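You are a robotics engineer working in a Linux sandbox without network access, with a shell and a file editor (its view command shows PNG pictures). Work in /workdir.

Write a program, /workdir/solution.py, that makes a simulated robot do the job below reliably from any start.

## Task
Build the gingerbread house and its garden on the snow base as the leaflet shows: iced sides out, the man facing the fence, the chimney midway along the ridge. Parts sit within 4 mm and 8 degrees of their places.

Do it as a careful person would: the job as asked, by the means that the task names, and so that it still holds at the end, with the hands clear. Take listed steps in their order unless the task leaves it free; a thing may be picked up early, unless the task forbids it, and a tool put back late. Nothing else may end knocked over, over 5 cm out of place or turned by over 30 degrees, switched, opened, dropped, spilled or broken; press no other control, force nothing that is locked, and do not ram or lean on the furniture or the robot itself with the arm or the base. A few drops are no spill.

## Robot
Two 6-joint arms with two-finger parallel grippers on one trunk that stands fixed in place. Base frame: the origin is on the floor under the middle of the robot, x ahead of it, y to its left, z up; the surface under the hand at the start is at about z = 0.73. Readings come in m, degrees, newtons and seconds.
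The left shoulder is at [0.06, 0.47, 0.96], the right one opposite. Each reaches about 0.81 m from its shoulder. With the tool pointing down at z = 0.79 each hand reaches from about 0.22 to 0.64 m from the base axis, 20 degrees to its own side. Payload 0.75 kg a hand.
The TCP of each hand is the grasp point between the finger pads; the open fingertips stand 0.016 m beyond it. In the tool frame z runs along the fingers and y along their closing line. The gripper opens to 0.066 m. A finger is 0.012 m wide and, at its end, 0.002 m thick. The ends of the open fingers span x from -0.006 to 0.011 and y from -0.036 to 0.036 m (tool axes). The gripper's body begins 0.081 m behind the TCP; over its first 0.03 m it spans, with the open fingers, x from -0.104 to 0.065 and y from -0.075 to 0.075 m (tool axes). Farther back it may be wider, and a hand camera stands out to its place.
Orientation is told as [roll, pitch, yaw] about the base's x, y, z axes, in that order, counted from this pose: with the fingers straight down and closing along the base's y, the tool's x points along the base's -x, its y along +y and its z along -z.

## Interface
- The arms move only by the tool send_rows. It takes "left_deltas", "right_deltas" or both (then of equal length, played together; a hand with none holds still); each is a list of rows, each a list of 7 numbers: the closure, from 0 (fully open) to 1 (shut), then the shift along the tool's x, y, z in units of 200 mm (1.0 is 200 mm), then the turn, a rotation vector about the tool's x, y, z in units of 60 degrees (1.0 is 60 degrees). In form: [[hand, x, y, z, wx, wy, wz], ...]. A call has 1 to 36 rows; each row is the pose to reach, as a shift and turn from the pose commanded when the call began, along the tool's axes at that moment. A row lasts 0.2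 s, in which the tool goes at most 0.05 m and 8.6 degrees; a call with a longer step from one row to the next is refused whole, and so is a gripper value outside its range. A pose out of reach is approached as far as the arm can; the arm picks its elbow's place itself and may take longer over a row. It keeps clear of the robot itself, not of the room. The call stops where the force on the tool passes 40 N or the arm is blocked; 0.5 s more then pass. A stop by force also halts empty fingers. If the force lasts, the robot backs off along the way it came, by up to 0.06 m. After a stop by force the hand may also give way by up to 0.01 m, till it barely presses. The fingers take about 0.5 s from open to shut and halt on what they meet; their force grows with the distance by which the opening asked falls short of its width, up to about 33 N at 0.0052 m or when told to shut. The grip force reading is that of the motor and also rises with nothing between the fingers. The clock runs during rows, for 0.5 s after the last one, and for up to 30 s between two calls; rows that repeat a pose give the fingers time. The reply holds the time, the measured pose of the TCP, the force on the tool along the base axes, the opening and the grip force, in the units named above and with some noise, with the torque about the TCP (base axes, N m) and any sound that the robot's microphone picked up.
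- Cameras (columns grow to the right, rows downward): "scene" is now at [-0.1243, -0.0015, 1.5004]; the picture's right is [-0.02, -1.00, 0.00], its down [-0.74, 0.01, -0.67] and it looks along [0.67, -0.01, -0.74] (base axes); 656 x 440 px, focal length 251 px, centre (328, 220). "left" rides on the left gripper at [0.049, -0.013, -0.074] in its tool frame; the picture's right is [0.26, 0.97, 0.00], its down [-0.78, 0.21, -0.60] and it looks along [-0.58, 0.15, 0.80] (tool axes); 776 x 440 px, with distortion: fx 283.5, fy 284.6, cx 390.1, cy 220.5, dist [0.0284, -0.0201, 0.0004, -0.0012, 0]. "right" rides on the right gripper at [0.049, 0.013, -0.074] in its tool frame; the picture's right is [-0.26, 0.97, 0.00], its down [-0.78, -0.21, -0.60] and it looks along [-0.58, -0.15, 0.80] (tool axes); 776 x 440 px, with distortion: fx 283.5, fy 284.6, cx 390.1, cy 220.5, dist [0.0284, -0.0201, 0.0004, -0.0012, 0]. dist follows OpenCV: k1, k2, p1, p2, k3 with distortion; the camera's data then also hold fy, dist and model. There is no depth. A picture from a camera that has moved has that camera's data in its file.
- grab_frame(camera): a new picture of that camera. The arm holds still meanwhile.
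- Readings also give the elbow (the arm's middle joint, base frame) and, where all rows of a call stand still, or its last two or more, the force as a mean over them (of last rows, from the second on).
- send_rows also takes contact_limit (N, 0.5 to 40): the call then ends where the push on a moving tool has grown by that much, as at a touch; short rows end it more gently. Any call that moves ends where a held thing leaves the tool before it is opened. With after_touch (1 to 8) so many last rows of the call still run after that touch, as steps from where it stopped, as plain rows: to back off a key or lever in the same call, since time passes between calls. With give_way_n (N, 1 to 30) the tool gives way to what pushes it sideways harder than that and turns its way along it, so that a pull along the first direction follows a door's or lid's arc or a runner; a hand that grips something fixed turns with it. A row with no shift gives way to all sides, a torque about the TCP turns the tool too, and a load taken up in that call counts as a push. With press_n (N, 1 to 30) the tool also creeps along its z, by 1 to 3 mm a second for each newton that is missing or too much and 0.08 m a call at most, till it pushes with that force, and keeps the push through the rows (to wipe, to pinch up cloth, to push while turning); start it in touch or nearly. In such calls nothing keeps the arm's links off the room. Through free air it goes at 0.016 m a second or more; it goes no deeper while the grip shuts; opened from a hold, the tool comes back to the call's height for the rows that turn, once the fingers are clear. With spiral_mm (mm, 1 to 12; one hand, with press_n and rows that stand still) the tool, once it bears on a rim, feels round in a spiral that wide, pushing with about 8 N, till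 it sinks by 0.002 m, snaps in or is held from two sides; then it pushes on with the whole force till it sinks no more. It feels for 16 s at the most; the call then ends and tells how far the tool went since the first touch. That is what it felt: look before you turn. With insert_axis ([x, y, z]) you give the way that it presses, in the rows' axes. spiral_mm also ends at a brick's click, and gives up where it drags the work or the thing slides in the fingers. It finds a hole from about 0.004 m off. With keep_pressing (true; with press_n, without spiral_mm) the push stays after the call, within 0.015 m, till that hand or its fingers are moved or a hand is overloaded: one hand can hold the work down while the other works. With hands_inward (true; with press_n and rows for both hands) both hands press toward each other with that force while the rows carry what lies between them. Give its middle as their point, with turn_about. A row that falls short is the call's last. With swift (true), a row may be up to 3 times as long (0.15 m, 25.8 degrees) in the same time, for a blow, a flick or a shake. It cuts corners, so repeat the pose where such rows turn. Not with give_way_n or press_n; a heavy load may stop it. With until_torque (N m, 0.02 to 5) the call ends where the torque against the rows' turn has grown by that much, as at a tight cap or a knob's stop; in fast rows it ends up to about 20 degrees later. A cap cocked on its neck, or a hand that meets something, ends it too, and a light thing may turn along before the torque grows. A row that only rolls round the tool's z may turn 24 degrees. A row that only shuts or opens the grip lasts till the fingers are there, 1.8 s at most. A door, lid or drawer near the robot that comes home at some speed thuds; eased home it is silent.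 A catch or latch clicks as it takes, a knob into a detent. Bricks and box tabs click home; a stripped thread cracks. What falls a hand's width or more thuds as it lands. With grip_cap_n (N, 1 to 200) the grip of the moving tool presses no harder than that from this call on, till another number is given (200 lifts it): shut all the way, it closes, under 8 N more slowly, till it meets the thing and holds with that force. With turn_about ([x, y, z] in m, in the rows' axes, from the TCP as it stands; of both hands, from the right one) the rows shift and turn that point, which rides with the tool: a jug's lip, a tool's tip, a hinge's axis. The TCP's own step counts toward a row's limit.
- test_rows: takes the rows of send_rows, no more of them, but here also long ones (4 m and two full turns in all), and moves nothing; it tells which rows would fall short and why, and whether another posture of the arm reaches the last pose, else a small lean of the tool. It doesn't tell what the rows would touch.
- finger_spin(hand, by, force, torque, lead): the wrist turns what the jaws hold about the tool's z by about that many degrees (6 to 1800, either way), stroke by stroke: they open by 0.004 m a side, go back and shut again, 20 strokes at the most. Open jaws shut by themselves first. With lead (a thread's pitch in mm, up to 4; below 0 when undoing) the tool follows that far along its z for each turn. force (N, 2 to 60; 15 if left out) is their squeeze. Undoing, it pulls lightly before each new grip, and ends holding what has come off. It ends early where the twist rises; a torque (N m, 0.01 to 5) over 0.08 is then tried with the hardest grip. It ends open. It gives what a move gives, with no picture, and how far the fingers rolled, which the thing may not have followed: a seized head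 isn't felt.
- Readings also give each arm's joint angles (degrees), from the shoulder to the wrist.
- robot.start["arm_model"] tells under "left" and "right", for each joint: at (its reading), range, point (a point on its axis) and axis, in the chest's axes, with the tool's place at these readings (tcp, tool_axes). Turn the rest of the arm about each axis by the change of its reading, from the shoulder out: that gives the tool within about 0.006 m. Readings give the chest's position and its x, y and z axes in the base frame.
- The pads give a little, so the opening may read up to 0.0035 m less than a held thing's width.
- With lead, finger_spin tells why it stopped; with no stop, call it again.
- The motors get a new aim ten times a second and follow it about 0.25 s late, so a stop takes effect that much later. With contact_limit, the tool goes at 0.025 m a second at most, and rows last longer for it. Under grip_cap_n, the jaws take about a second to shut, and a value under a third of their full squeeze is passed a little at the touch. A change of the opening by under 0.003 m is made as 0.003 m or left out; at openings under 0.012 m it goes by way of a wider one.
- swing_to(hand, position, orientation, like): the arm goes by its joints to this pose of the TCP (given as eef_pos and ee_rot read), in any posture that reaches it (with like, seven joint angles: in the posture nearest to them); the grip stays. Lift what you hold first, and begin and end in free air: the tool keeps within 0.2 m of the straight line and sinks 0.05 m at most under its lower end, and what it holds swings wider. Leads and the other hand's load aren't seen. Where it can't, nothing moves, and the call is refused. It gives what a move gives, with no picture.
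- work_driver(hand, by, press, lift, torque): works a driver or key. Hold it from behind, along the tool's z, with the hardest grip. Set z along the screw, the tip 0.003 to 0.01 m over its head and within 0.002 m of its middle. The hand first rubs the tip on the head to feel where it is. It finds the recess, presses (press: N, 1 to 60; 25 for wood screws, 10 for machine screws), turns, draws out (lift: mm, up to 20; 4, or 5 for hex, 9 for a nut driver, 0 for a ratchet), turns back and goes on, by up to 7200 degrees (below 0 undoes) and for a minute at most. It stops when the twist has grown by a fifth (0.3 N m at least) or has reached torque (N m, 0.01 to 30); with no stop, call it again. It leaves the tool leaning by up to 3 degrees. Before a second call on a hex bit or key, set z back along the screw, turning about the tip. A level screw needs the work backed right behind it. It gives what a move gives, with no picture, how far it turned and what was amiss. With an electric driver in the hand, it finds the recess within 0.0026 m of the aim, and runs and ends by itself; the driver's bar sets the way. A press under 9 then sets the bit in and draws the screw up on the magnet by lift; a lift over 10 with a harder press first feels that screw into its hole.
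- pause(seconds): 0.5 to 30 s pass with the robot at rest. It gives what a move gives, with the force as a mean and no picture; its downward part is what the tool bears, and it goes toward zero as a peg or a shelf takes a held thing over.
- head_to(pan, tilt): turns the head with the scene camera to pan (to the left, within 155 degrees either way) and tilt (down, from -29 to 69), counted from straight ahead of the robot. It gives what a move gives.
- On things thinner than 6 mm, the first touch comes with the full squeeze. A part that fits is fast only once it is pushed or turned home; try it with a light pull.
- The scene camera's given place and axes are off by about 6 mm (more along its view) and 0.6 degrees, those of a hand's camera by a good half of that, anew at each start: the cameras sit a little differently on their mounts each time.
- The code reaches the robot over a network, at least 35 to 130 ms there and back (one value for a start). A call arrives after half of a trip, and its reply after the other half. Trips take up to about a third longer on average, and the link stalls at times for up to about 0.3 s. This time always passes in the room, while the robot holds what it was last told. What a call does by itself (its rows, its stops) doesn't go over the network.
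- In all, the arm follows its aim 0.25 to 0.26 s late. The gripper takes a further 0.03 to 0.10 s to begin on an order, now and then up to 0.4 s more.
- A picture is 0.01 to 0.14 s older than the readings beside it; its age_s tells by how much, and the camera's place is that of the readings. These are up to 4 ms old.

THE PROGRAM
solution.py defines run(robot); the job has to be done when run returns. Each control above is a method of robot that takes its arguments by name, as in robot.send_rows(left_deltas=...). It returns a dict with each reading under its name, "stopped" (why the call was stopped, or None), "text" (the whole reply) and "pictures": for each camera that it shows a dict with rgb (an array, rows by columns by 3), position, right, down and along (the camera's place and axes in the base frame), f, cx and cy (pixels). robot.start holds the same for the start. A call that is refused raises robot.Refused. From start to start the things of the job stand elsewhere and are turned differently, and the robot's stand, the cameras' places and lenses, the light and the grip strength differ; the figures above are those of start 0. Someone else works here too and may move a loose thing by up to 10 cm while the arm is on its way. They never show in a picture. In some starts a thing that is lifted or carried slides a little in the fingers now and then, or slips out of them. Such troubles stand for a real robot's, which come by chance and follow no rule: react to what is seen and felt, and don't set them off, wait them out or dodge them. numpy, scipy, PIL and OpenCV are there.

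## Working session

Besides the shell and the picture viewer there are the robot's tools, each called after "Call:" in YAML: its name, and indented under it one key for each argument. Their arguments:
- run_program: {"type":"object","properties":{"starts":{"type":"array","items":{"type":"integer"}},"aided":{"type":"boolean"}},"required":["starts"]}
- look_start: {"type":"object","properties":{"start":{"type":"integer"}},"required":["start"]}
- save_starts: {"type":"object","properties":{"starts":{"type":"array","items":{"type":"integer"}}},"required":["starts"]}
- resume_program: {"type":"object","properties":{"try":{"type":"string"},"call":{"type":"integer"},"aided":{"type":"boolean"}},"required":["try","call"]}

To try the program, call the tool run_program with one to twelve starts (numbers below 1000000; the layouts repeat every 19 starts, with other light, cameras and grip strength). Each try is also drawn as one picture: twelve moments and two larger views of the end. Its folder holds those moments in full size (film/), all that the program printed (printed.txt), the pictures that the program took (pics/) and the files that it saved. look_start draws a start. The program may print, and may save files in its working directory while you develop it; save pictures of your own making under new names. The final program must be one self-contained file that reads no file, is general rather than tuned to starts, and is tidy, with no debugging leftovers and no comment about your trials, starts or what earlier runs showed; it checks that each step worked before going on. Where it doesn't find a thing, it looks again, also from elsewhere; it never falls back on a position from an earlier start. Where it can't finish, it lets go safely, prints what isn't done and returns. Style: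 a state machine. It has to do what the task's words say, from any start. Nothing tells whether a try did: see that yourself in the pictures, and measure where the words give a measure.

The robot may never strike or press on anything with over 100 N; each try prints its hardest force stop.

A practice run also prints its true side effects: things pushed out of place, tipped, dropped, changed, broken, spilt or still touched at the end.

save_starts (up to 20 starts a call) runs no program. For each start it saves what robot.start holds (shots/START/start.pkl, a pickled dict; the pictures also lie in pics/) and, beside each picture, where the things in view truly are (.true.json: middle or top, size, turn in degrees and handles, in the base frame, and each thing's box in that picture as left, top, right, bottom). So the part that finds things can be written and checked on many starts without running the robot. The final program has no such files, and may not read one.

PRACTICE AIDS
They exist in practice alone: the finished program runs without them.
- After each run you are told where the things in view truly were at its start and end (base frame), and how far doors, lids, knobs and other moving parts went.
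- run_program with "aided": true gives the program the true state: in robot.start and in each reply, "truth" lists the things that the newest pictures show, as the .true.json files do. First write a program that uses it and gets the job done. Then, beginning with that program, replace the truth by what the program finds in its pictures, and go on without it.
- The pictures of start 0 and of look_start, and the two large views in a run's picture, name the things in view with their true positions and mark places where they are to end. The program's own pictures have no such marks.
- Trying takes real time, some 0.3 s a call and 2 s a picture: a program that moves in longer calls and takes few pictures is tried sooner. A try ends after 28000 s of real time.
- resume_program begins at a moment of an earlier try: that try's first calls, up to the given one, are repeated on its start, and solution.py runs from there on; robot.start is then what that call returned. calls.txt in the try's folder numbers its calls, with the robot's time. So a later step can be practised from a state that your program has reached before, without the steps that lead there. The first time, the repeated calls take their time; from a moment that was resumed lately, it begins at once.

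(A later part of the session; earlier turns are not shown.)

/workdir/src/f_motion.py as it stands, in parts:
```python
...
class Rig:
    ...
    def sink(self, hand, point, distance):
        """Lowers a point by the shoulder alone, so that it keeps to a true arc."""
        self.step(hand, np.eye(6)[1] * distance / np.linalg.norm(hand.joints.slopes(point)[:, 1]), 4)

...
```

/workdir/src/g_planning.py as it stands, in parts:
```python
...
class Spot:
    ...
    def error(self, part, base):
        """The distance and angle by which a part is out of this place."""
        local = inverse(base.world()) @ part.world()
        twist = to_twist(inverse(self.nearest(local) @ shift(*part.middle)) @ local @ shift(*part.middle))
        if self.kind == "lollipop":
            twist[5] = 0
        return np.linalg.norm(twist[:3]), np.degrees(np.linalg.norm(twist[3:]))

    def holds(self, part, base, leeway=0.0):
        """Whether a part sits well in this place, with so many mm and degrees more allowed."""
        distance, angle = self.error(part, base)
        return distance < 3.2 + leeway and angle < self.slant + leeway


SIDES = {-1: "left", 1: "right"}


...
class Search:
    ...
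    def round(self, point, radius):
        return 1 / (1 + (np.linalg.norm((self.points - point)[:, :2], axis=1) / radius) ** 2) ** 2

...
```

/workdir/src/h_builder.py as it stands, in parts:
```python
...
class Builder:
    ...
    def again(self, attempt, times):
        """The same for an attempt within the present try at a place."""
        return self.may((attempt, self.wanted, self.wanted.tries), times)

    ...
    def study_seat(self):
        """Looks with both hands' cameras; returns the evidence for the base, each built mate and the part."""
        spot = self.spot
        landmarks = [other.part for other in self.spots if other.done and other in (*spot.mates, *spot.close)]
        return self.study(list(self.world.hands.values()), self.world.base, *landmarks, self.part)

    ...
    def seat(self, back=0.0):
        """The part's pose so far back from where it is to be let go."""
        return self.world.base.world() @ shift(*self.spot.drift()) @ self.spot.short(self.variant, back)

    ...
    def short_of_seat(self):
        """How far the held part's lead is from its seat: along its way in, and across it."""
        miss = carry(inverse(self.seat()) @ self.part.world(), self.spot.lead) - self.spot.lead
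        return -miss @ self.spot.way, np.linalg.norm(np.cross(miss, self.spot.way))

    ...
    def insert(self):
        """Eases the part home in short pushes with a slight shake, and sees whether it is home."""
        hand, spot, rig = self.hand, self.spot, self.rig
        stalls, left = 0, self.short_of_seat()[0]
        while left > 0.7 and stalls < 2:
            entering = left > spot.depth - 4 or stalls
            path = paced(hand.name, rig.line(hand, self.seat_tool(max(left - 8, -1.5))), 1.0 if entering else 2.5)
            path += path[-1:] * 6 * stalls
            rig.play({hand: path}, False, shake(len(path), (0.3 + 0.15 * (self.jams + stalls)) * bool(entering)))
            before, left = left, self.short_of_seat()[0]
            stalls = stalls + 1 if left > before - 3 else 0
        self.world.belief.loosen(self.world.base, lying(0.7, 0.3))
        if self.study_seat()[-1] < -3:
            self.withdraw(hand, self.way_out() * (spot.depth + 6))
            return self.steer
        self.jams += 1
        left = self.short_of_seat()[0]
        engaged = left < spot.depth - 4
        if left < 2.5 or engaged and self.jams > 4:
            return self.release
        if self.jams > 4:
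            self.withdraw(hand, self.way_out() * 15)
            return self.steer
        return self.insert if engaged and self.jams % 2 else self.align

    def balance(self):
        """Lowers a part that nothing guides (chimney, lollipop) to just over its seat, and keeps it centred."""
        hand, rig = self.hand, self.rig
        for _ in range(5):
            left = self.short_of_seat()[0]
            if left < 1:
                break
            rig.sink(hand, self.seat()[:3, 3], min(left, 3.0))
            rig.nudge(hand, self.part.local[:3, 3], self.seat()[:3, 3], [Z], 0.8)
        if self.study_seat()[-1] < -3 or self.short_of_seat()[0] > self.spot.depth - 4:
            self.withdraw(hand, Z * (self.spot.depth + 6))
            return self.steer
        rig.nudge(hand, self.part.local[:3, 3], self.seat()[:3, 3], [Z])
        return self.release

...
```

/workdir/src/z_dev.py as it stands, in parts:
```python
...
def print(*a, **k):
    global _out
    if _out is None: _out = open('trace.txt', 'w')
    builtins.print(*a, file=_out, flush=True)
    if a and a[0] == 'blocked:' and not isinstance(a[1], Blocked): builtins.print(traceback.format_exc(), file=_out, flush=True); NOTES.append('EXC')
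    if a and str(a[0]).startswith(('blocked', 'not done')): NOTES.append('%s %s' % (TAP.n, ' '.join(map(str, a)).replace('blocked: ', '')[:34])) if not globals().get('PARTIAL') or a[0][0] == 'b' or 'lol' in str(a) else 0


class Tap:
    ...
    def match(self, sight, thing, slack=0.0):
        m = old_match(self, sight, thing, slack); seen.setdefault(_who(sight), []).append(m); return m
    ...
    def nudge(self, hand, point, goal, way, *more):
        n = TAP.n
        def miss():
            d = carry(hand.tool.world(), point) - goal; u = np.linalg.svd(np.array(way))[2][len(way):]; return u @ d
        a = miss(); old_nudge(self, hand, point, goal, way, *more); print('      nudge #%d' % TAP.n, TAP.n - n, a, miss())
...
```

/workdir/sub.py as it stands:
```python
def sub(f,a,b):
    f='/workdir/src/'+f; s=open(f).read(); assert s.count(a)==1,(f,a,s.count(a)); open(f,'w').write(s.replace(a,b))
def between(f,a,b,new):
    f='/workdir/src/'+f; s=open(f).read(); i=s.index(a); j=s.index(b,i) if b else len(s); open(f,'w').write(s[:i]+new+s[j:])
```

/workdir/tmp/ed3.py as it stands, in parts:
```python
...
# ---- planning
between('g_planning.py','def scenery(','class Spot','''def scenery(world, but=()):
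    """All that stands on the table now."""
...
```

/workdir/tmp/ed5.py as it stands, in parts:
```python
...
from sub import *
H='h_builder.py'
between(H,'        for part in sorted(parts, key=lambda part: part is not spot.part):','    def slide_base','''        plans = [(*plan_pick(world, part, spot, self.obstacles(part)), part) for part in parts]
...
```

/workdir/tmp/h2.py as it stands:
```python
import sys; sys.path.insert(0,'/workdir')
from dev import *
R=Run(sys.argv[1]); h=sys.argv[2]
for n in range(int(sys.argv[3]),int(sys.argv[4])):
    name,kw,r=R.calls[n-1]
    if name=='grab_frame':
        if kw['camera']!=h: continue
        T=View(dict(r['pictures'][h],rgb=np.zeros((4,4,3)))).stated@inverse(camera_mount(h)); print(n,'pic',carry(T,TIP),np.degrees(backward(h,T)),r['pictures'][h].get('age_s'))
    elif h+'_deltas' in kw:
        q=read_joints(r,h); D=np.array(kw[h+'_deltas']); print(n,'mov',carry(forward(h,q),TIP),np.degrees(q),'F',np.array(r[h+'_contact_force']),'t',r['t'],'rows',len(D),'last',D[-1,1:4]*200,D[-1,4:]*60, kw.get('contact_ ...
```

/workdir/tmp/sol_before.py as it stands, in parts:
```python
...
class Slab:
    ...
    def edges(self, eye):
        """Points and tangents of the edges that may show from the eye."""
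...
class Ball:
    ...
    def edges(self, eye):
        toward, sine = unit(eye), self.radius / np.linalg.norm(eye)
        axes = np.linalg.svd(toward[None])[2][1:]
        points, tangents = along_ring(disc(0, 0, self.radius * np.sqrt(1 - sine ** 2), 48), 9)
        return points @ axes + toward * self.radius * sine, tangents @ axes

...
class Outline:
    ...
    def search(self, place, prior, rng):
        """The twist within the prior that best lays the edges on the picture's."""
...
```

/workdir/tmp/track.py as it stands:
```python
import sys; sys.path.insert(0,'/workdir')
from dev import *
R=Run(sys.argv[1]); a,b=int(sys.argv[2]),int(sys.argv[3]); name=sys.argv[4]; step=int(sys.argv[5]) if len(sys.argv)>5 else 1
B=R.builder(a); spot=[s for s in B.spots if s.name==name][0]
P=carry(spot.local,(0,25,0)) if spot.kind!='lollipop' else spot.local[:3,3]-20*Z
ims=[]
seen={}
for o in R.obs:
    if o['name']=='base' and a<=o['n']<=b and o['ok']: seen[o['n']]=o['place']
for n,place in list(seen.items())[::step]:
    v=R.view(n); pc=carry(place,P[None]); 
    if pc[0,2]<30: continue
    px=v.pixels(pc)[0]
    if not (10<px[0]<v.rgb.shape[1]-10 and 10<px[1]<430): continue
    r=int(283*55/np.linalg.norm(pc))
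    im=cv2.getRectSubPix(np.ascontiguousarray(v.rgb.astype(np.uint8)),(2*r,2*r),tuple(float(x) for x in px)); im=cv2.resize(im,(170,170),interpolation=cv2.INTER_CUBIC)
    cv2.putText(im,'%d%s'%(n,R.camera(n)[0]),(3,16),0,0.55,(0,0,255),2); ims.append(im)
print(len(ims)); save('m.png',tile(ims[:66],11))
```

```bash
cd /workdir && grep -nE "^INSPECT \[left lol" -A2 runs/064_start361/trace.txt | grep -oE "lollipop (ok|NO) \| #[0-9]+[lr][^|]*\| #[0-9]+[lr].*" | cut -c1-110; sed -n 1184,1237p runs/064_start361/trace.txt | grep -vE "rack|mat ok|block ok|base ok" | cut -c1-130;  sed -n 2830,2831p runs/064_start361/trace.txt; sed -n 2597,2680p runs/064_start361/trace.txt | grep -vE "rack|mat ok|block ok|base ok" | cut -c1-130
```

```text
lollipop ok | #935l e2 q0.51 s10 z1.5 d4.2/6.7 | #936r e19 q0.86 s25 z1.2 d4.0/6.1
lollipop ok | #974l e20 q0.92 s21 z1.7 d5.3/9.5 | #975r e15 q0.79 s17 z1.4 d5.5/9.7
lollipop ok | #1015l e16 q0.82 s21 z1.5 d4.8/8.3 | #1016r e9 q0.62 s16 z0.7 d4.7/8.1
lollipop ok | #1056l e15 q0.77 s21 z1.3 d4.5/7.6 | #1057r e10 q0.65 s17 z0.8 d4.4/7.6
lollipop ok | #1094l e25 q0.96 s21 z1.1 d3.8/5.6 | #1095r e12 q0.69 s17 z0.8 d3.9/6.0
lollipop NO | #1164l e-15 q0.04 s21 z0.2 d0.7/1.1 | #1165r e-13 q0.03 s16 z0.3 d1.4/0.3
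lollipop ok | #1239l e17 q0.88 s20 z1.9 d6.1/10.4 | #1240r e18 q0.90 s15 z0.4 d5.9/10.6
lollipop ok | #1289l e14 q0.85 s22 z2.1 d7.9/11.9 | #1290r e14 q0.85 s15 z1.4 d5.5/13.7
lollipop ok | #1329l e14 q0.77 s21 z1.7 d5.1/9.1 | #1330r e17 q0.82 s17 z0.4 d5.1/9.1
lollipop ok | #1368l e21 q0.90 s23 z1.3 d4.1/6.4 | #1369r e16 q0.82 s17 z1.4 d4.4/6.7
lollipop ok | #1408l e22 q0.93 s22 z1.4 d4.2/6.7 | #1409r e11 q0.71 s16 z1.5 d4.1/7.2
lollipop ok | #1444l e19 q0.90 s20 z1.6 d7.6/4.6 | #1445r e4 q0.50 s15 z1.0 d8.5/4.3
lollipop NO | #1483l e-9 q0.24 s19 z1.9 d7.1/11.5 | #1484r e-13 q0.06 s16 z1.6 d6.1/9.7
lollipop ok | #1572l e4 q0.58 s11 z1.4 d4.6/7.6 | #1573r e20 q0.89 s26 z1.3 d4.5/7.0
lollipop ok | #1616l e20 q0.92 s21 z1.5 d4.6/8.1 | #1617r e6 q0.56 s16 z0.7 d4.5/8.1
lollipop ok | #1659l e19 q0.86 s22 z1.6 d4.9/8.5 | #1660r e11 q0.70 s15 z1.4 d4.5/7.8
lollipop NO | #1703l e-15 q0.06 s20 z1.0 d3.5/5.6 | #1704r e-13 q0.03 s16 z0.4 d1.9/0.1
lollipop ok | #1769l e29 q0.94 s38 z1.9 d6.1/9.4 | #1770r e12 q0.67 s17 z0.5 d6.1/9.7
lollipop NO | #1826l e-18 q0.09 s21 z2.5 d11.2/14.3 | #1827r e-10 q0.14 s16 z1.2 d3.4/7.1
lollipop ok | #1938l e17 q0.88 s21 z1.6 d2.6/11.8 | #1939r e12 q0.72 s17 z1.4 d2.6/11.0
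lollipop ok | #1979l e19 q0.86 s23 z1.4 d3.3/6.3 | #1980r e12 q0.75 s16 z1.7 d3.3/6.6
lollipop ok | #2020l e17 q0.84 s19 z1.2 d4.2/6.9 | #2021r e14 q0.74 s17 z0.9 d4.1/7.3
lollipop ok | #2057l e13 q0.76 s22 z1.6 d5.2/9.0 | #2058r e15 q0.80 s17 z1.1 d5.3/9.1
lollipop NO | #2139l e-17 q0.10 s21 z2.4 d10.5/13.5 | #2140r e-13 q0.03 s17 z0.3 d1.2/1.8
lollipop ok | #2283l e28 q0.94 s33 z1.7 d6.9/8.7 | #2284r e6 q0.60 s16 z2.2 d4.4/9.5
lollipop ok | #2318l e21 q1.00 s20 z2.5 d10.7/3.4 | #2319r e-3 q0.35 s15 z2.1 d12.6/3.4
lollipop ok | #2357l e20 q0.98 s20 z2.2 d7.6/6.5 | #2358r e8 q0.69 s16 z1.5 d4.8/8.6
lollipop NO | #2393l e-14 q0.13 s20 z1.7 d7.9/9.5 | #2394r e-11 q0.10 s15 z0.9 d4.8/0.3
lollipop ok | #2735l e7 q0.72 s13 z1.4 d4.3/7.7 | #2736r e23 q0.86 s38 z1.7 d4.7/8.0
lollipop ok | #2778l e19 q0.95 s20 z2.5 d8.8/7.4 | #2779r e-5 q0.34 s14 z2.6 d11.1/5.7
lollipop NO | #2823l e-5 q0.38 s20 z1.9 d7.4/12.2 | #2824r e-12 q0.03 s14 z0.5 d2.4/2.5
    grasp left [   3.2    1.8   10.    46.6 -173.9   -0. ] 0.0 final [382.2 130.5 775.5]
APPROACH [left lollipop] call 1095 t=1523 real=2693 cpu=196
      lollipop ok | #1097l e16 q0.89 s19 z1.5 d3.1/5.4
      lollipop ok | #1099l e19 q0.81 s22 z0.5 d0.8/0.2
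GRIP [left lollipop] call 1099 t=1530 real=2699 cpu=196
      lollipop ok | #1104l e7 q0.62 s21 z2.1 d2.0/2.0
    held [ 3.5 -0.   1.8  1.5 -1.1  0.3] 19.5
STEER [left lollipop] call 1104 t=1537 real=2710 cpu=197
BRING [left lollipop] call 1104 t=1537 real=2710 cpu=197
POST [left lollipop] call 1106 t=1540 real=2716 cpu=197
      lollipop ok | #1107l e12 q0.68 s22 z0.7 d0.8/2.1 | #1108r e7 q0.84 s10 z3.0 d3.2/2.3
    held [ 1.7 -0.2  3.9  1.  -3.3  0.4] 19.5
ALIGN [left lollipop] call 1108 t=1540 real=2718 cpu=198
      lollipop ok | #1110l e9 q0.55 s24 z0.6 d0.2/0.3 | #1111r e11 q0.87 s9 z0.7 d0.4/0.0
      seat #1112 [ 0.7  0.2 14.8 -0.  -0.  -0.1] [0.6, -0.9, 1.3]
      nudge #1113 1 [0.6 0.7] [-0.5  0.3]
      seat #1116 [-0.7 -0.6 10.2 -0.2  0.3 -0.1] [-2.4, 2.0, 8.4]
    held [ 1.6 -0.2  4.   0.8 -3.6  0.5] 19.5
ALIGN [left lollipop] call 1116 t=1550 real=2736 cpu=199
      lollipop ok | #1118l e11 q0.61 s23 z0.8 d0.2/0.3 | #1119r e9 q0.81 s9 z0.6 d0.2/0.3
      seat #1120 [ 1.6  0.3 16.   0.1 -0.3  0.1] [2.7, -3.1, -0.3]
      nudge #1120 0 [0.4 0.5] [0.4 0.5]
      seat #1123 [-0.3  0.9 10.3  0.1  0.2  0.1] [-0.3, 1.0, 7.5]
    held [ 1.6 -0.4  4.   0.7 -3.9  0.6] 19.5
ALIGN [left lollipop] call 1123 t=1556 real=2752 cpu=200
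      lollipop ok | #1125l e8 q0.54 s24 z0.8 d0.2/0.1 | #1126r e12 q0.95 s9 z0.6 d0.3/0.1
      seat #1127 [ 1.1  0.9 14.2  0.1 -0.3 -0.1] [1.1, -0.2, 0.8]
      nudge #1133 6 [1.9 0.2] [0.8 1. ]
      nudge #1136 2 [-0.1 -0.9] [-0.3 -0.1]
      seat #1139 [ 0.8 -0.8  4.3 -0.3  0.3  0.2] [-1.1, 1.5, 6.2]
    held [ 1.6 -0.6  4.1  0.6 -3.9  0.7] 17.4
BALANCE [left lollipop] call 1139 t=1571 real=2785 cpu=201
      seat #1139 [ 0.8 -0.8  4.3 -0.3  0.3  0.2] [-1.1, 1.5, 6.2]
      nudge #1146 6 [-2.  -0.1] [-0.5  0.8]
      seat #1146 [-0.8 -0.3  3.4  0.6  0.7 -1.2] [0.6, -1.6, 4.0]
      nudge #1153 6 [0.6 2.4] [ 0.7 -0.5]
      seat #1153 [-0.9  0.6 -0.1 -0.3  0.6  0.5] [0.1, 0.8, 2.1]
      lollipop ok | #1154l e8 q0.71 s18 z1.9 d9.4/12.9 | #1155r e-3 q0.13 s5 z0.1 d0.0/0.0
      seat #1155 [10.6 10.9  6.5  9.3 -8.2  0.8] 
      nudge #1161 6 [-0.9 -2.7] [0.5 0.6]
RELEASE [left lollipop] call 1161 t=1589 real=2845 cpu=201
      snug ball [-0.8 -0.2  5.2] tip [8.7 7. ] hop [-0.6  0.1 -0.1] x [-1.  -0.3] bias [-0.1 -0.3]
INSPECT [left lollipop] call 1163 t=1592 real=2849 cpu=201
      lollipop NO | #1164l e-15 q0.04 s21 z0.2 d0.7/1.1 | #1165r e-13 q0.03 s16 z0.3 d1.4/0.3
    RESULT left lollipop False jams 0 [0. 0.] [0. 0. 0.] true None
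CHOOSE [left lollipop] call 1165 t=1592 real=2852 cpu=202
SET_DOWN [left lollipop] call 2642 t=3494 real=6341 cpu=469
BEGIN_SEARCH [left lollipop] call 2647 t=3509 real=6364 cpu=469
    grasp right [ -1.8  -0.   10.5   0.  150.    0. ] 0.7 final [379.1 -44.6 979.1]
APPROACH [left lollipop] call 2418 t=3271 real=5785 cpu=442
      lollipop NO | #2420r e-2 q0.39 s22 z1.6 d2.6/1.1 | #2421l e1 q0.38 s62 z0.7 d0.2/0.7
      lollipop ok | #2423r e1 q0.44 s27 z1.5 d2.2/1.1 | #2424l e1 q0.38 s57 z0.5 d0.1/0.9
GRIP [left lollipop] call 2424 t=3278 real=5796 cpu=443
      lollipop NO | #2430r e-3 q0.34 s33 z1.2 d0.7/2.3 | #2431l e-1 q0.38 s39 z1.0 d0.8/1.7
    held [ 0.1 -0.   0.3 -0.1  0.  -0.3] 17.9
STEER [left lollipop] call 2431 t=3287 real=5806 cpu=444
BRING [left lollipop] call 2431 t=3287 real=5806 cpu=444
POST [left lollipop] call 2435 t=3302 real=5823 cpu=444
      lollipop ok | #2437l e-2 q0.29 s6 z1.2 d4.2/1.0 | #2438r e19 q0.77 s35 z2.1 d5.7/1.0
    held [ 2.  -0.  -5.3 -0.  -0.9 -0.3] 17.9
STEER [left lollipop] call 2438 t=3304 real=5827 cpu=446
BRING [left lollipop] call 2438 t=3304 real=5827 cpu=446
POST [left lollipop] call 2440 t=3306 real=5830 cpu=446
      lollipop ok | #2441l e-3 q0.16 s5 z0.1 d0.4/0.5 | #2442r e23 q0.76 s35 z0.6 d0.5/0.5
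    held [ 2.2  0.  -5.8  0.1 -1.4 -0.2] 17.9
ALIGN [left lollipop] call 2442 t=3306 real=5834 cpu=447
      lollipop ok | #2444l e-5 q0.12 s8 z0.1 d0.4/0.3 | #2445r e24 q0.76 s34 z0.6 d0.3/0.3
      seat #2446 [ 0.1  0.  13.9 -0.2  0.2 -0. ] [-0.5, -1.7, 0.9]
      nudge #2446 0 [-0.6  0.5] [-0.6  0.5]
      nudge #2447 0 [-0.4  0.4] [-0.4  0.4]
      seat #2450 [ 0.4 -0.4  8.9 -0.3 -0.1 -0. ] [1.0, 1.6, 5.6]
    held [ 2.4  0.2 -6.2  0.4 -1.6 -0.1] 17.9
BALANCE [left lollipop] call 2450 t=3316 real=5851 cpu=448
      seat #2450 [ 0.4 -0.4  8.9 -0.3 -0.1 -0. ] [1.0, 1.6, 5.6]
      nudge #2451 0 [-0.1 -0.1] [-0.1 -0.1]
      seat #2451 [-0.1 -0.5  8.8 -0.3  0.1 -0.1] [-2.2, -2.2, 5.9]
      nudge #2452 0 [ 0.2 -0.3] [ 0.2 -0.3]
      seat #2452 [ 0.3 -0.5  8.7 -0.3 -0.  -0. ] [-1.5, -2.6, 7.2]
      nudge #2455 2 [ 1.5 -1.2] [ 0.6 -0.2]
      seat #2455 [ 0.2 -0.   8.5 -0.2  0.4  0. ] [0.6, 0.0, 4.9]
      nudge #2458 2 [ 0.8 -0.3] [ 0.6 -0.3]
      seat #2458 [ 0.2 -0.2  8.4 -0.3  0.4  0.2] [1.1, 3.5, 6.3]
      nudge #2460 1 [ 0.6 -0.6] [-0.1  0.1]
      lollipop ok | #2461l e-3 q0.26 s9 z0.5 d0.6/0.6 | #2462r e20 q0.76 s32 z2.3 d0.6/0.3
      seat #2462 [-1.1 -0.6  8.  -0.3  0.9 -0.3] 
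STEER [left lollipop] call 2463 t=3329 real=5901 cpu=449
BRING [left lollipop] call 2463 t=3329 real=5901 cpu=449
POST [left lollipop] call 2465 t=3330 real=5902 cpu=449
      lollipop ok | #2466l e-2 q0.24 s5 z0.3 d0.2/0.1 | #2467r e25 q0.78 s35 z0.7 d0.2/0.2
    held [ 3.1  0.3 -5.9  0.1 -1.8 -0. ] 17.9
ALIGN [left lollipop] call 2467 t=3330 real=5906 cpu=450
      lollipop ok | #2469l e-4 q0.19 s9 z0.4 d0.2/0.1 | #2470r e26 q0.79 s35 z0.2 d0.1/0.0
      seat #2471 [-0.6  0.  13.8 -0.  -0.  -0.2] [-3.6, -7.0, 0.7]
      nudge #2476 5 [-0.9  1. ] [ 0.  -0.1]
      seat #2479 [ 0.5 -0.4  8.5 -0.1 -0.  -0.5] [0.2, 1.2, 1.4]
    held [ 3.2  0.3 -5.9  0.1 -1.8 -0. ] 17.9
BALANCE [left lollipop] call 2479 t=3342 real=5922 cpu=451
      seat #2479 [ 0.5 -0.4  8.5 -0.1 -0.  -0.5] [0.2, 1.2, 1.4]
      nudge #2480 0 [0.2 0.3] [0.2 0.3]
      seat #2480 [-0.4  0.3  8.4  0.   0.3  0.1] [-3.3, -6.7, 3.6]
      nudge #2481 0 [ 0.7 -0.1] [ 0.7 -0.1]
      seat #2481 [0.5 0.4 8.2 0.1 0.1 0.1] [-1.4, -2.9, 4.8]
      nudge #2485 3 [ 1.5 -0.9] [ 0.2 -0. ]
      seat #2485 [-0.5  0.2  8.   0.1  0.6 -0.4] [0.8, 0.9, 6.9]
      nudge #2486 0 [ 0.2 -0. ] [ 0.2 -0. ]
      seat #2486 [-0.4  0.2  8.   0.   0.6 -0.3] [-2.6, -5.1, 8.0]
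      nudge #2487 0 [ 0.5 -0.1] [ 0.5 -0.1]
      lollipop ok | #2488l e-4 q0.19 s9 z0.6 d0.4/0.1 | #2489r e23 q0.81 s33 z0.3 d0.7/0.7
      seat #2489 [ 0.9 -0.2  8.  -0.1 -0.2 -0.4] 
STEER [left lollipop] call 2490 t=3353 real=5962 cpu=451
BRING [left lollipop] call 2490 t=3353 real=5962 cpu=451
POST [left lollipop] call 2492 t=3354 real=5964 cpu=452
      lollipop ok | #2493l e-3 q0.18 s5 z0.6 d0.4/0.2 | #2494r e23 q0.75 s35 z0.4 d0.1/0.2
    held [ 3.7  0.3 -6.1 -0.1 -1.   0. ] 17.9
ALIGN [left lollipop] call 2494 t=3354 real=5967 cpu=453
      lollipop ok | #2496l e-3 q0.20 s8 z0.3 d0.2/0.2 | #2497r e26 q0.79 s35 z0.1 d0.0/0.1
      seat #2498 [ 0.3 -0.4 13.6 -0.1  0.   0. ] [-2.4, -5.8, 1.6]
      nudge #2498 0 [-0.8  0. ] [-0.8  0. ]
      seat #2499 [-2.3 -1.2  8.1 -0.2  0.6  0.1] [-3.2, -6.4, 0.5]
    held [ 3.7  0.3 -6.1 -0.1 -1.1  0. ] 17.9
BALANCE [left lollipop] call 2499 t=3360 real=5975 cpu=454
      seat #2499 [-2.3 -1.2  8.1 -0.2  0.6  0.1] [-3.2, -6.4, 0.5]
      nudge #2501 1 [-1.8  0.1] [-0.5 -0. ]
```

```bash
cd /workdir && python3 tmp/track.py 064_start361 1400 2935 chimney 6
```

```text
37
```

View /workdir/tmp/m.png

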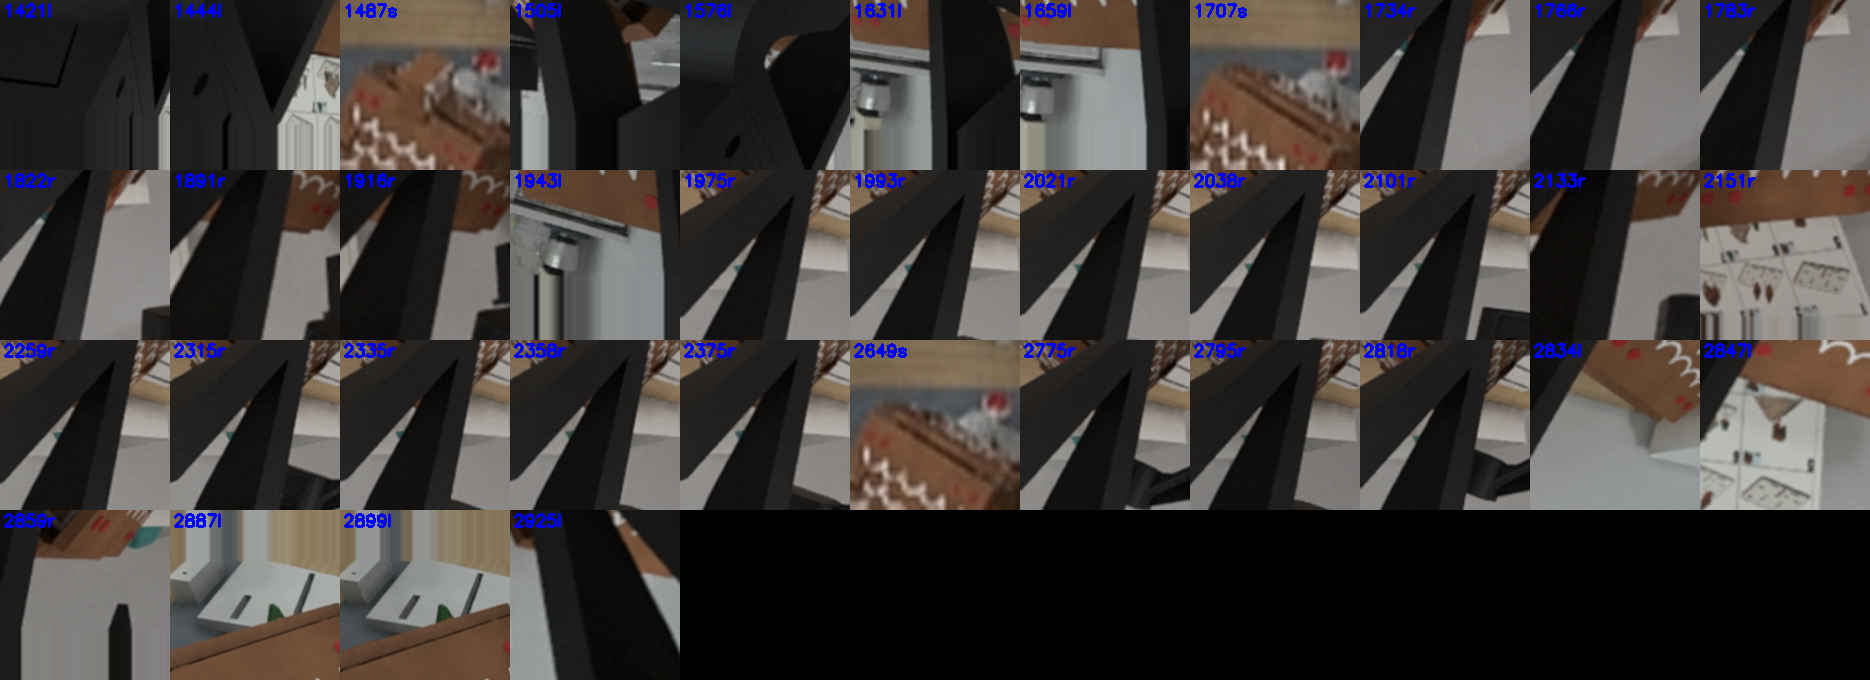

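```bash
cd /workdir && sed -n 1784,1830p runs/064_start361/trace.txt | grep -vE "rack|mat ok|block ok|base ok" | cut -c1-130; python3 tmp/h2.py 064_start361 left 1684 1703 | cut -c1-200; python3 tmp/h2.py 064_start361 right 1670 1680 | cut -c1-200; sed -n 1551,1594p runs/064_start361/trace.txt | grep -vE "rack|mat ok|block ok|base ok" | cut -c1-130 | tail -22
```

```text
    grasp left [ -1.7  -1.   10.5 170.8  45.8 -14.9] 0.1 final [389.3 120.7 776. ]
APPROACH [left lollipop] call 1660 t=2224 real=4041 cpu=278
      lollipop ok | #1663l e15 q0.75 s18 z0.6 d0.1/0.2
      lollipop ok | #1665l e21 q0.83 s22 z0.5 d0.2/0.3
GRIP [left lollipop] call 1665 t=2234 real=4051 cpu=279
      lollipop ok | #1671l e14 q0.74 s24 z1.6 d2.6/4.1
    held [ 0.6 -0.1 -2.  -1.8 -3.6 -0. ] 19.5
STEER [left lollipop] call 1671 t=2242 real=4062 cpu=279
BRING [left lollipop] call 1671 t=2242 real=4062 cpu=279
POST [left lollipop] call 1673 t=2245 real=4067 cpu=279
      lollipop ok | #1675l e9 q0.59 s22 z0.4 d0.3/0.6 | #1676r e5 q0.54 s13 z0.5 d0.6/0.5
    held [ 0.3  0.  -1.8 -1.9 -4.2  0. ] 19.5
ALIGN [left lollipop] call 1676 t=2250 real=4075 cpu=280
      lollipop ok | #1678l e8 q0.60 s23 z0.6 d1.0/2.5 | #1679r e-1 q0.34 s12 z0.7 d1.0/1.9
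      seat #1680 [-0.6 -0.2 14.4 -0.2 -0.1 -0.2] [3.6, -2.8, -2.3]
      nudge #1681 1 [0.3 0.9] [-0.3  0.4]
      nudge #1685 3 [-0.1 -1. ] [-0.1  0.2]
      seat #1686 [ 1.4  0.7  8.1  0.  -0.5 -0.3] [-1.4, 1.4, 1.9]
    held [ 0.2 -0.  -2.4 -2.2 -6.7  0.1] 19.5
BALANCE [left lollipop] call 1686 t=2260 real=4090 cpu=281
      seat #1686 [ 1.4  0.7  8.1  0.  -0.5 -0.3] [-1.4, 1.4, 1.9]
      nudge #1687 0 [ 0.1 -0.1] [ 0.1 -0.1]
      seat #1687 [ 0.3 -0.3  8.  -0.1 -0.3 -0.2] [-1.3, 0.9, 6.2]
      nudge #1688 0 [-0.4 -0.6] [-0.4 -0.6]
      seat #1688 [-0.1 -0.6  8.  -0.1 -0.3 -0.2] [-1.5, 0.5, 10.0]
      nudge #1690 1 [-1.1 -1.3] [-0.4 -0.4]
      seat #1690 [ 0.1 -0.1  7.3  0.3 -0.5 -0.4] [0.2, 0.1, 7.7]
      nudge #1691 0 [-0.6 -0.4] [-0.6 -0.4]
      seat #1691 [-0.  -0.2  5.9  0.1 -0.6 -0.4] [-0.6, 1.5, 12.1]
      nudge #1692 0 [0.2 0.4] [0.2 0.4]
      lollipop ok | #1693l e7 q0.62 s21 z2.1 d5.8/4.5 | #1694r e-5 q0.22 s11 z0.8 d5.0/2.9
      seat #1694 [-5.7 -1.4  5.7 -0.5  3.  -0.7] 
      nudge #1700 6 [-2.5 -1.2] [-0.6  0.8]
RELEASE [left lollipop] call 1700 t=2273 real=4140 cpu=282
   TEXT 1701 heard: thud
      snug ball [-0.4 -0.4  5.1] tip [ 1.4 -1.2] hop [-0.3  1.3 -0.1] x [-0.9  0.3] bias [-0.1  0.6]
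INSPECT [left lollipop] call 1702 t=2276 real=4144 cpu=282
      lollipop NO | #1703l e-15 q0.06 s20 z1.0 d3.5/5.6 | #1704r e-13 q0.03 s16 z0.4 d1.9/0.1
    RESULT left lollipop False jams 0 [0. 0.] [0. 0. 0.] true None
CHOOSE [left lollipop] call 1704 t=2276 real=4146 cpu=282
BEGIN_SEARCH [left lollipop] call 1704 t=2276 real=4146 cpu=282
1684 mov [387.15 113.96 810.49] [-47.8   25.88 102.86   1.29  32.76   7.88] F [-0.3  0.  -0.9] t 2257.7 rows 1 last [-1.98  0.24 -0.01] [-0.07 -0.57 -0.02] None
1685 mov [388.01 114.19 810.86] [-47.8   25.85 102.87   1.68  32.65   7.99] F [ 0.8 -0.6 -0.1] t 2258.5 rows 1 last [-0.15  1.13 -0.  ] [-0.32 -0.04  0.5 ] None
1686 mov [387.42 115.28 807.35] [-47.82  26.26 102.88   1.87  32.68   7.87] F [-1.4  1.4  1.9] t 2259.8 rows 4 last [ 6.18 -1.47  8.18] [ 0.29  1.29 -0.11] None
1687 mov [388.31 114.55 807.32] [-47.79  26.32 102.86   1.87  32.36   7.87] F [-1.3  0.9  6.2] t 2261.2 rows 4 last [ 1.66 -0.32  2.48] [0.06 0.34 0.01] None
1688 mov [388.73 114.13 807.32] [-47.79  26.41 102.68   1.87  32.46   7.88] F [-1.5  0.5 10. ] t 2262.6 rows 4 last [ 1.66 -0.32  2.48] [0.06 0.34 0.01] None
1689 mov [389.43 113.43 807.08] [-47.79  26.6  102.39   1.88  32.6    7.88] F [-0.9  1.9 11.3] t 2263.9 rows 4 last [ 1.66 -0.32  2.48] [0.06 0.34 0.01] None
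1690 mov [388.58 114.21 806.61] [-47.69  26.62 102.36   1.39  32.96   8.48] F [0.2 0.1 7.7] t 2264.7 rows 1 last [-2.03  0.09 -5.49] [ 0.05 -0.29 -0.18] None
1691 mov [388.54 113.93 805.21] [-47.8   26.81 102.36   1.76  32.76   8.08] F [-0.6  1.5 12.1] t 2266.2 rows 4 last [ 4.73 -0.63  7.93] [0.07 0.91 0.14] None
1692 mov [387.78 114.73 801.28] [-47.79  27.3  102.33   1.71  32.77   8.11] F [-1.8  1.7 11.2] t 2267.6 rows 4 last [ 1.65 -0.32  2.48] [0.06 0.34 0.01] None
1693 pic [387.71 114.72 801.26] [-47.78  27.25 102.45   1.67  32.57   8.13] 0.022
1695 mov [386.4  116.15 799.97] [-47.9   27.41 102.3    2.12  33.29   7.8 ] F [ 0.5 -0.8  6.9] t 2269.1 rows 1 last [-1.21  1.12 -5.5 ] [-0.25 -0.06  0.31] None
1696 mov [386.27 116.29 799.87] [-47.9   27.39 102.35   2.12  33.26   7.8 ] F [ 0.7 -1.3  8.1] t 2269.9 rows 1 last [ 0.53  0.41 -0.  ] [-0.12  0.15  0.21] None
1697 mov [385.26 117.79 799.72] [-47.97  27.35 102.36   2.46  33.78   7.76] F [-0.1 -1.   5.4] t 2270.7 rows 1 last [ 0.41  0.43 -0.  ] [-0.12  0.12  0.21] None
1698 mov [385.51 117.2  799.56] [-48.07  27.39 102.37   2.8   33.57   7.69] F [ 0.6 -0.6  4.2] t 2271.5 rows 1 last [-1.95  0.65 -0.01] [-0.19 -0.56  0.16] None
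1699 mov [385.84 116.74 799.58] [-48.05  27.4  102.39   2.69  33.37   7.89] F [-0.3 -1.3  5.8] t 2272.2 rows 1 last [-0.33  0.52 -0.  ] [-0.15 -0.09  0.21] None
1700 mov [385.8  116.72 799.57] [-48.14  27.4  102.38   3.    33.39   7.81] F [-1.6  0.   4.3] t 2273.0 rows 1 last [ 0.65  0.42 -0.  ] [-0.12  0.19  0.22] None
1701 mov [386.48 117.89 799.46] [-48.11  27.37 102.47   3.48  33.38   7.78] F [-0.2 -0.4  1.3] t 2274.0 rows 1 last [0. 0. 0.] [0. 0. 0.] None
1702 mov [381.41 124.37 829.05] [-48.15  22.65 103.69   3.62  36.66   7.7 ] F [ 2.9 -3.4 -2.9] t 2276.1 rows 8 last [ -6.52  -0.56 -41.74] [-0.17 -1.22  0.09] None
1674 mov [289.66  -8.21 877.34] [ 64.85  19.67 101.5   -6.39  29.78   9.6 ] F [-1.6 -2.7  0.6] t 2250.1 rows 20 last [-42.96 520.76 143.84] [-15.65 -29.92 -59.79] None
1676 pic [290.05  -8.18 877.38] [ 64.87  19.69 101.49  -6.64  29.74   9.85] 0.034
1679 pic [290.41  -7.35 877.7 ] [ 64.88  19.72 101.45  -6.72  29.53   9.86] 0.027
      nudge #1463 0 [0.4 0.2] [0.4 0.2]
      seat #1466 [-0.9  1.7  7.7  0.6  0.5  0.1] [-0.5, 0.9, 1.5]
    held [ 1.  -0.1 -0.  -4.7 -0.  -0.3] 18.9
BALANCE [left lollipop] call 1466 t=1937 real=3552 cpu=242
      seat #1466 [-0.9  1.7  7.7  0.6  0.5  0.1] [-0.5, 0.9, 1.5]
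      nudge #1467 0 [0.7 0.2] [0.7 0.2]
      seat #1467 [-0.4  1.5  6.6  0.7  0.2  0.1] [-1.0, 2.6, 3.1]
      nudge #1470 2 [0.9 0.6] [0.6 0.2]
      seat #1470 [-0.4  1.4  6.5  0.8  0.3 -0. ] [-0.2, 1.0, 2.6]
      nudge #1471 0 [-0.3 -0.3] [-0.3 -0.3]
      seat #1471 [ 0.   0.2  5.9  0.5  0.3 -0.1] [-1.3, 0.6, 10.8]
      nudge #1473 1 [-0.6 -0.6] [-0.2  0.3]
      seat #1473 [-0.8  0.7  4.   0.9  0.5 -0.2] [-1.1, -1.0, 2.9]
      nudge #1475 1 [1.  1.3] [0.  0.3]
      lollipop ok | #1476l e12 q0.81 s19 z1.2 d10.1/12.4 | #1477r e-5 q0.00 s5 z0.0 d0.0/0.0
      seat #1477 [ 13.7  -8.3   3.   -5.2 -10.4  -1.4] 
      nudge #1480 3 [-2.6 -3.6] [0.1 0.3]
RELEASE [left lollipop] call 1480 t=1951 real=3600 cpu=242
      snug ball [-0.1 -0.3  3.2] tip [9.7 3.1] hop [ 0.2  0.9 -0.1] x [-1.  -0.3] bias [ 0.2 -0.2]
INSPECT [left lollipop] call 1482 t=1954 real=3605 cpu=242
      lollipop NO | #1483l e-9 q0.24 s19 z1.9 d7.1/11.5 | #1484r e-13 q0.06 s16 z1.6 d6.1/9.7
    RESULT left lollipop False jams 0 [0. 0.] [0. 0. 0.] true None
```

```bash
cd /workdir && cat > tmp/bal.py <<'E'
import glob,re,numpy as np,collections
np.set_printoptions(precision=1,suppress=True,linewidth=200)
R=[]
for f in sorted(glob.glob('runs/0[4-6]*/trace.txt')):
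    if int(f[5:8])<44: continue
    L=open(f).read().split('\n')
    for k,l in enumerate(L):
        if not re.match(r'BALANCE \[\w+ lollipop',l): continue
        j=k+1; F=[]; seats=[]; ev=None
        while j<len(L) and not re.match(r'[A-Z_]+ \[',L[j]):
            m=re.match(r'\s+seat #\d+ \[(.*?)\] (\[(.*?)\])?',L[j])
            if m:
                seats.append(np.array(m[1].split(),float))
                if m[3]: F.append(float(m[3].split(',')[2]))
            j+=1
        if j>=len(L) or not seats: continue
        out='redo'
        if L[j].startswith('RELEASE'):
            res=[x for x in L[j:j+14] if 'RESULT' in x]
            if not res: continue
            e=np.array(re.search(r'jams \d+ \[(.*?)\]',res[0])[1].split(),float)
            out='fell' if e[0]==0 and e[1]==0 else 'up' if e[1]<4.2 and e[0]<3.2 else 'lean'
        s=seats[-1]; R.append(dict(run=f[5:17],out=out,left=s[2],aside=np.hypot(*s[:2]),F=max(F or [0])))
def table(name,key,edges,S=R):
    print(name)
    for a,b in zip(edges,edges[1:]):
        print('  [%g,%g)'%(a,b),dict(sorted(collections.Counter(r['out'] for r in S if a<=r[key]<b).items())))
print(len(R))
table('left','left',[-9,1,1.5,2,2.5,3,4,5,6.8,30])
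table('aside','aside',[0,1,1.5,2,2.5,3,4,6,40])
table('force','F',[-9,3,5,6,7,8,10,40])
print([(r['run'],r['left'],round(r['aside'],1),r['F']) for r in R if r['out']=='fell'])
E
python3 tmp/bal.py; grep -n "seat #" -B4 src/z_dev.py | head -20
```

```text
477
left
  [-9,1) {'fell': 1, 'lean': 223, 'redo': 3, 'up': 184}
  [1,1.5) {'lean': 10, 'up': 7}
  [1.5,2) {'lean': 4}
  [2,2.5) {'lean': 3}
  [2.5,3) {'up': 1}
  [3,4) {'fell': 3, 'lean': 5, 'up': 1}
  [4,5) {'fell': 1, 'lean': 3}
  [5,6.8) {'fell': 4, 'lean': 1}
  [6.8,30) {'redo': 23}
aside
  [0,1) {'lean': 131, 'redo': 4, 'up': 114}
  [1,1.5) {'lean': 75, 'redo': 6, 'up': 62}
  [1.5,2) {'fell': 2, 'lean': 23, 'redo': 1, 'up': 14}
  [2,2.5) {'lean': 9, 'redo': 1, 'up': 2}
  [2.5,3) {'fell': 1, 'lean': 1, 'redo': 1, 'up': 1}
  [3,4) {'lean': 1, 'redo': 2}
  [4,6) {'fell': 3, 'lean': 3, 'redo': 3}
  [6,40) {'fell': 3, 'lean': 6, 'redo': 8}
force
  [-9,3) {'lean': 223, 'up': 174}
  [3,5) {'fell': 1, 'lean': 20, 'redo': 1, 'up': 17}
  [5,6) {'lean': 4, 'redo': 7, 'up': 2}
  [6,7) {'fell': 1, 'redo': 2}
  [7,8) {'fell': 3, 'lean': 1, 'redo': 5}
  [8,10) {'lean': 1, 'redo': 4}
  [10,40) {'fell': 4, 'redo': 7}
[('052_start216', np.float64(-1.5), np.float64(1.6), 11.1), ('063_start383', np.float64(3.7), np.float64(1.7), 7.9), ('064_start361', np.float64(6.5), np.float64(15.2), 6.2), ('064_start361', np.float64(3.0), np.float64(16.0), 10.8), ('064_start361', np.float64(5.7), np.float64(5.9), 12.1), ('064_start361', np.float64(6.4), np.float64(13.0), 3.3), ('064_start361', np.float64(6.3), np.float64(4.7), 7.4), ('064_start361', np.float64(3.9), np.float64(2.9), 7.0), ('064_start361', np.float64(4.4), np.float64(5.5), 10.8)]
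139-def _wrap_short():
140-    old = Builder.short_of_seat
141-    def short(self):
142-        r = old(self); seat = self.seat() @ shift(*self.spot.lead)
143:        print('      seat #%d' % TAP.n, _brief(inverse(seat) @ self.part.world() @ shift(*self.spot.lead)), LOG['calls'][-1][2].get(self.hand.name + '_contact_force', ''))
```

```bash
cd /workdir && sed 's/BALANCE \\\[\\w+ lollipop/BALANCE \\[chimney/' tmp/bal.py > tmp/bal2.py && python3 tmp/bal2.py; cat > tmp/e.py <<'E'
import sys; sys.path.insert(0,'/workdir')
from sub import sub
sub('h_builder.py','''            left = self.short_of_seat()[0]
            if left < 1:
                break
            rig.sink(hand, self.seat()[:3, 3], min(left, 3.0))
            rig.nudge(hand, self.part.local[:3, 3], self.seat()[:3, 3], [Z], 0.8)
        if self.study_seat()[-1] < -3 or self.short_of_seat()[0] > self.spot.depth - 4:
''','''            left = self.short_of_seat()[0]
            if left < 1 or hand.push[2] > 6:
                break
            rig.sink(hand, self.seat()[:3, 3], min(left, 3.0))
            rig.nudge(hand, self.part.local[:3, 3], self.seat()[:3, 3], [Z], 0.8)
        seen, (left, aside) = self.study_seat()[-1], self.short_of_seat()
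        if seen < -3 or aside > 2.5 or left > (2 if self.again("balance", 3) else self.spot.depth - 4):
''')
sub('g_planning.py','''        """Whether a part sits well in this place, with so many mm and degrees more allowed."""
        distance, angle = self.error(part, base)
        return distance < 3.2 + leeway and angle < self.slant + leeway
''','''        """Whether a part sits well in this place, with so many mm and degrees more allowed.

        A part that has taken many tries may use nearly all of the task's tolerance.
        """
        limits = (3.2, self.slant) if self.tries <= 12 else (3.8, 7.2)
        return bool((np.array(self.error(part, base)) - leeway < limits).all())
''')
E
python3 tmp/e.py
```

```text
81
left
  [-9,1) {'lean': 1, 'up': 75}
  [1,1.5) {'up': 5}
  [1.5,2) {}
  [2,2.5) {}
  [2.5,3) {}
  [3,4) {}
  [4,5) {}
  [5,6.8) {}
  [6.8,30) {}
aside
  [0,1) {'up': 67}
  [1,1.5) {'lean': 1, 'up': 10}
  [1.5,2) {'up': 3}
  [2,2.5) {}
  [2.5,3) {}
  [3,4) {}
  [4,6) {}
  [6,40) {}
force
  [-9,3) {'up': 80}
  [3,5) {'lean': 1}
  [5,6) {}
  [6,7) {}
  [7,8) {}
  [8,10) {}
  [10,40) {}
[]
```

```bash
cd /workdir && cat > tmp/e.py <<'E'
import sys; sys.path.insert(0,'/workdir')
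from sub import sub
sub('h_builder.py','''        hand, rig = self.hand, self.rig
        for _ in range(5):
            left = self.short_of_seat()[0]
            if left < 1 or hand.push[2] > 6:
''','''        hand, rig = self.hand, self.rig
        most_push, most_left = (6, 2) if self.again("balance", 4) else (9, self.spot.depth - 4)
        for _ in range(5):
            left = self.short_of_seat()[0]
            if left < 1 or hand.push[2] > most_push:
''')
sub('h_builder.py','''left > (2 if self.again("balance", 3) else self.spot.depth - 4):''','''left > most_left:''')
E
python3 tmp/e.py; awk 'length>120' src/[a-h]*.py; cat exp/x_bind.py; cat build.sh; ./build.sh && timeout 300 python3 exp/dry.py 0 -117 1 2>&1 | tail -3
```

```text
def dev_setup(b):
    for s in b.spots:
        if s.kind != 'lollipop': s.tries = 99
    old = Builder.withdraw
    def withdraw(b, hand, way):
        part = b.part
        if not (hand.held and part.name == 'lollipop' and part.world()[2, 2] > 0.9 and part.world()[1, 3] < -150): return old(b, hand, way)
        start, rig = hand.tool.world(), b.rig
        tip = carry(start, TIP); outward = unit((tip - SHOULDER[hand.name]) * (1, 1, 0)); side = np.cross(Z, outward)
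        print('BIND start', tip, part.world()[:3, 2] * 57, hand.push)
        for bias, lat in ((0, 0), (3, 0), (6, 0), (9, 0), (0, 4), (0, -4), (3, 4), (3, -4), (0, 0), (-3, 0), (4, 0), (-6, 0), (4, 0), (-9, 0), (4, 0)):
            a = carry(hand.tool.world(), TIP) - tip
            with suppress(Blocked):
                rig.glide(hand, shift(*Z * 22 + outward * bias + side * lat) @ start, pace=6.0, free=False)
            d = carry(hand.tool.world(), TIP) - tip
            print('BIND', bias, lat, 'from', np.array([a @ outward, a @ side, a[2]]), 'to', np.array([d @ outward, d @ side, d[2]]), 'F', np.array([hand.push @ outward, hand.push @ side, hand.push[2]]))
            with suppress(Blocked):
                rig.glide(hand, shift(z=2) @ start, pace=4.0, free=False)
        rig.look(hand)
        raise SystemExit
    Builder.withdraw = withdraw
    oldrun = Builder.run
    def run(b, state):
        with suppress(SystemExit): oldrun(b, state)
    Builder.run = run
MAX_CALLS = 260
PARTIAL = True
#!/bin/sh
# build.sh [final] [extra file]
cd /workdir
if [ "$1" = final ]; then cat src/[a-y]_*.py > solution.py; else cat src/[a-z]_*.py $1 > solution.py; fi
python3 -c "import solution"
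NOTES 479 hand lolli
OFF [] calls 582 t 771.1999999999998 real 33 cpu 37
```

```bash
cd /workdir && cat > exp/x_lol.py <<'E'
def dev_setup(b):
    for s in b.spots:
        if s.kind != 'lollipop': s.tries = 99
MAX_CALLS = 620
PARTIAL = True
E
./build.sh exp/x_lol.py
```

```text
(no output)
```

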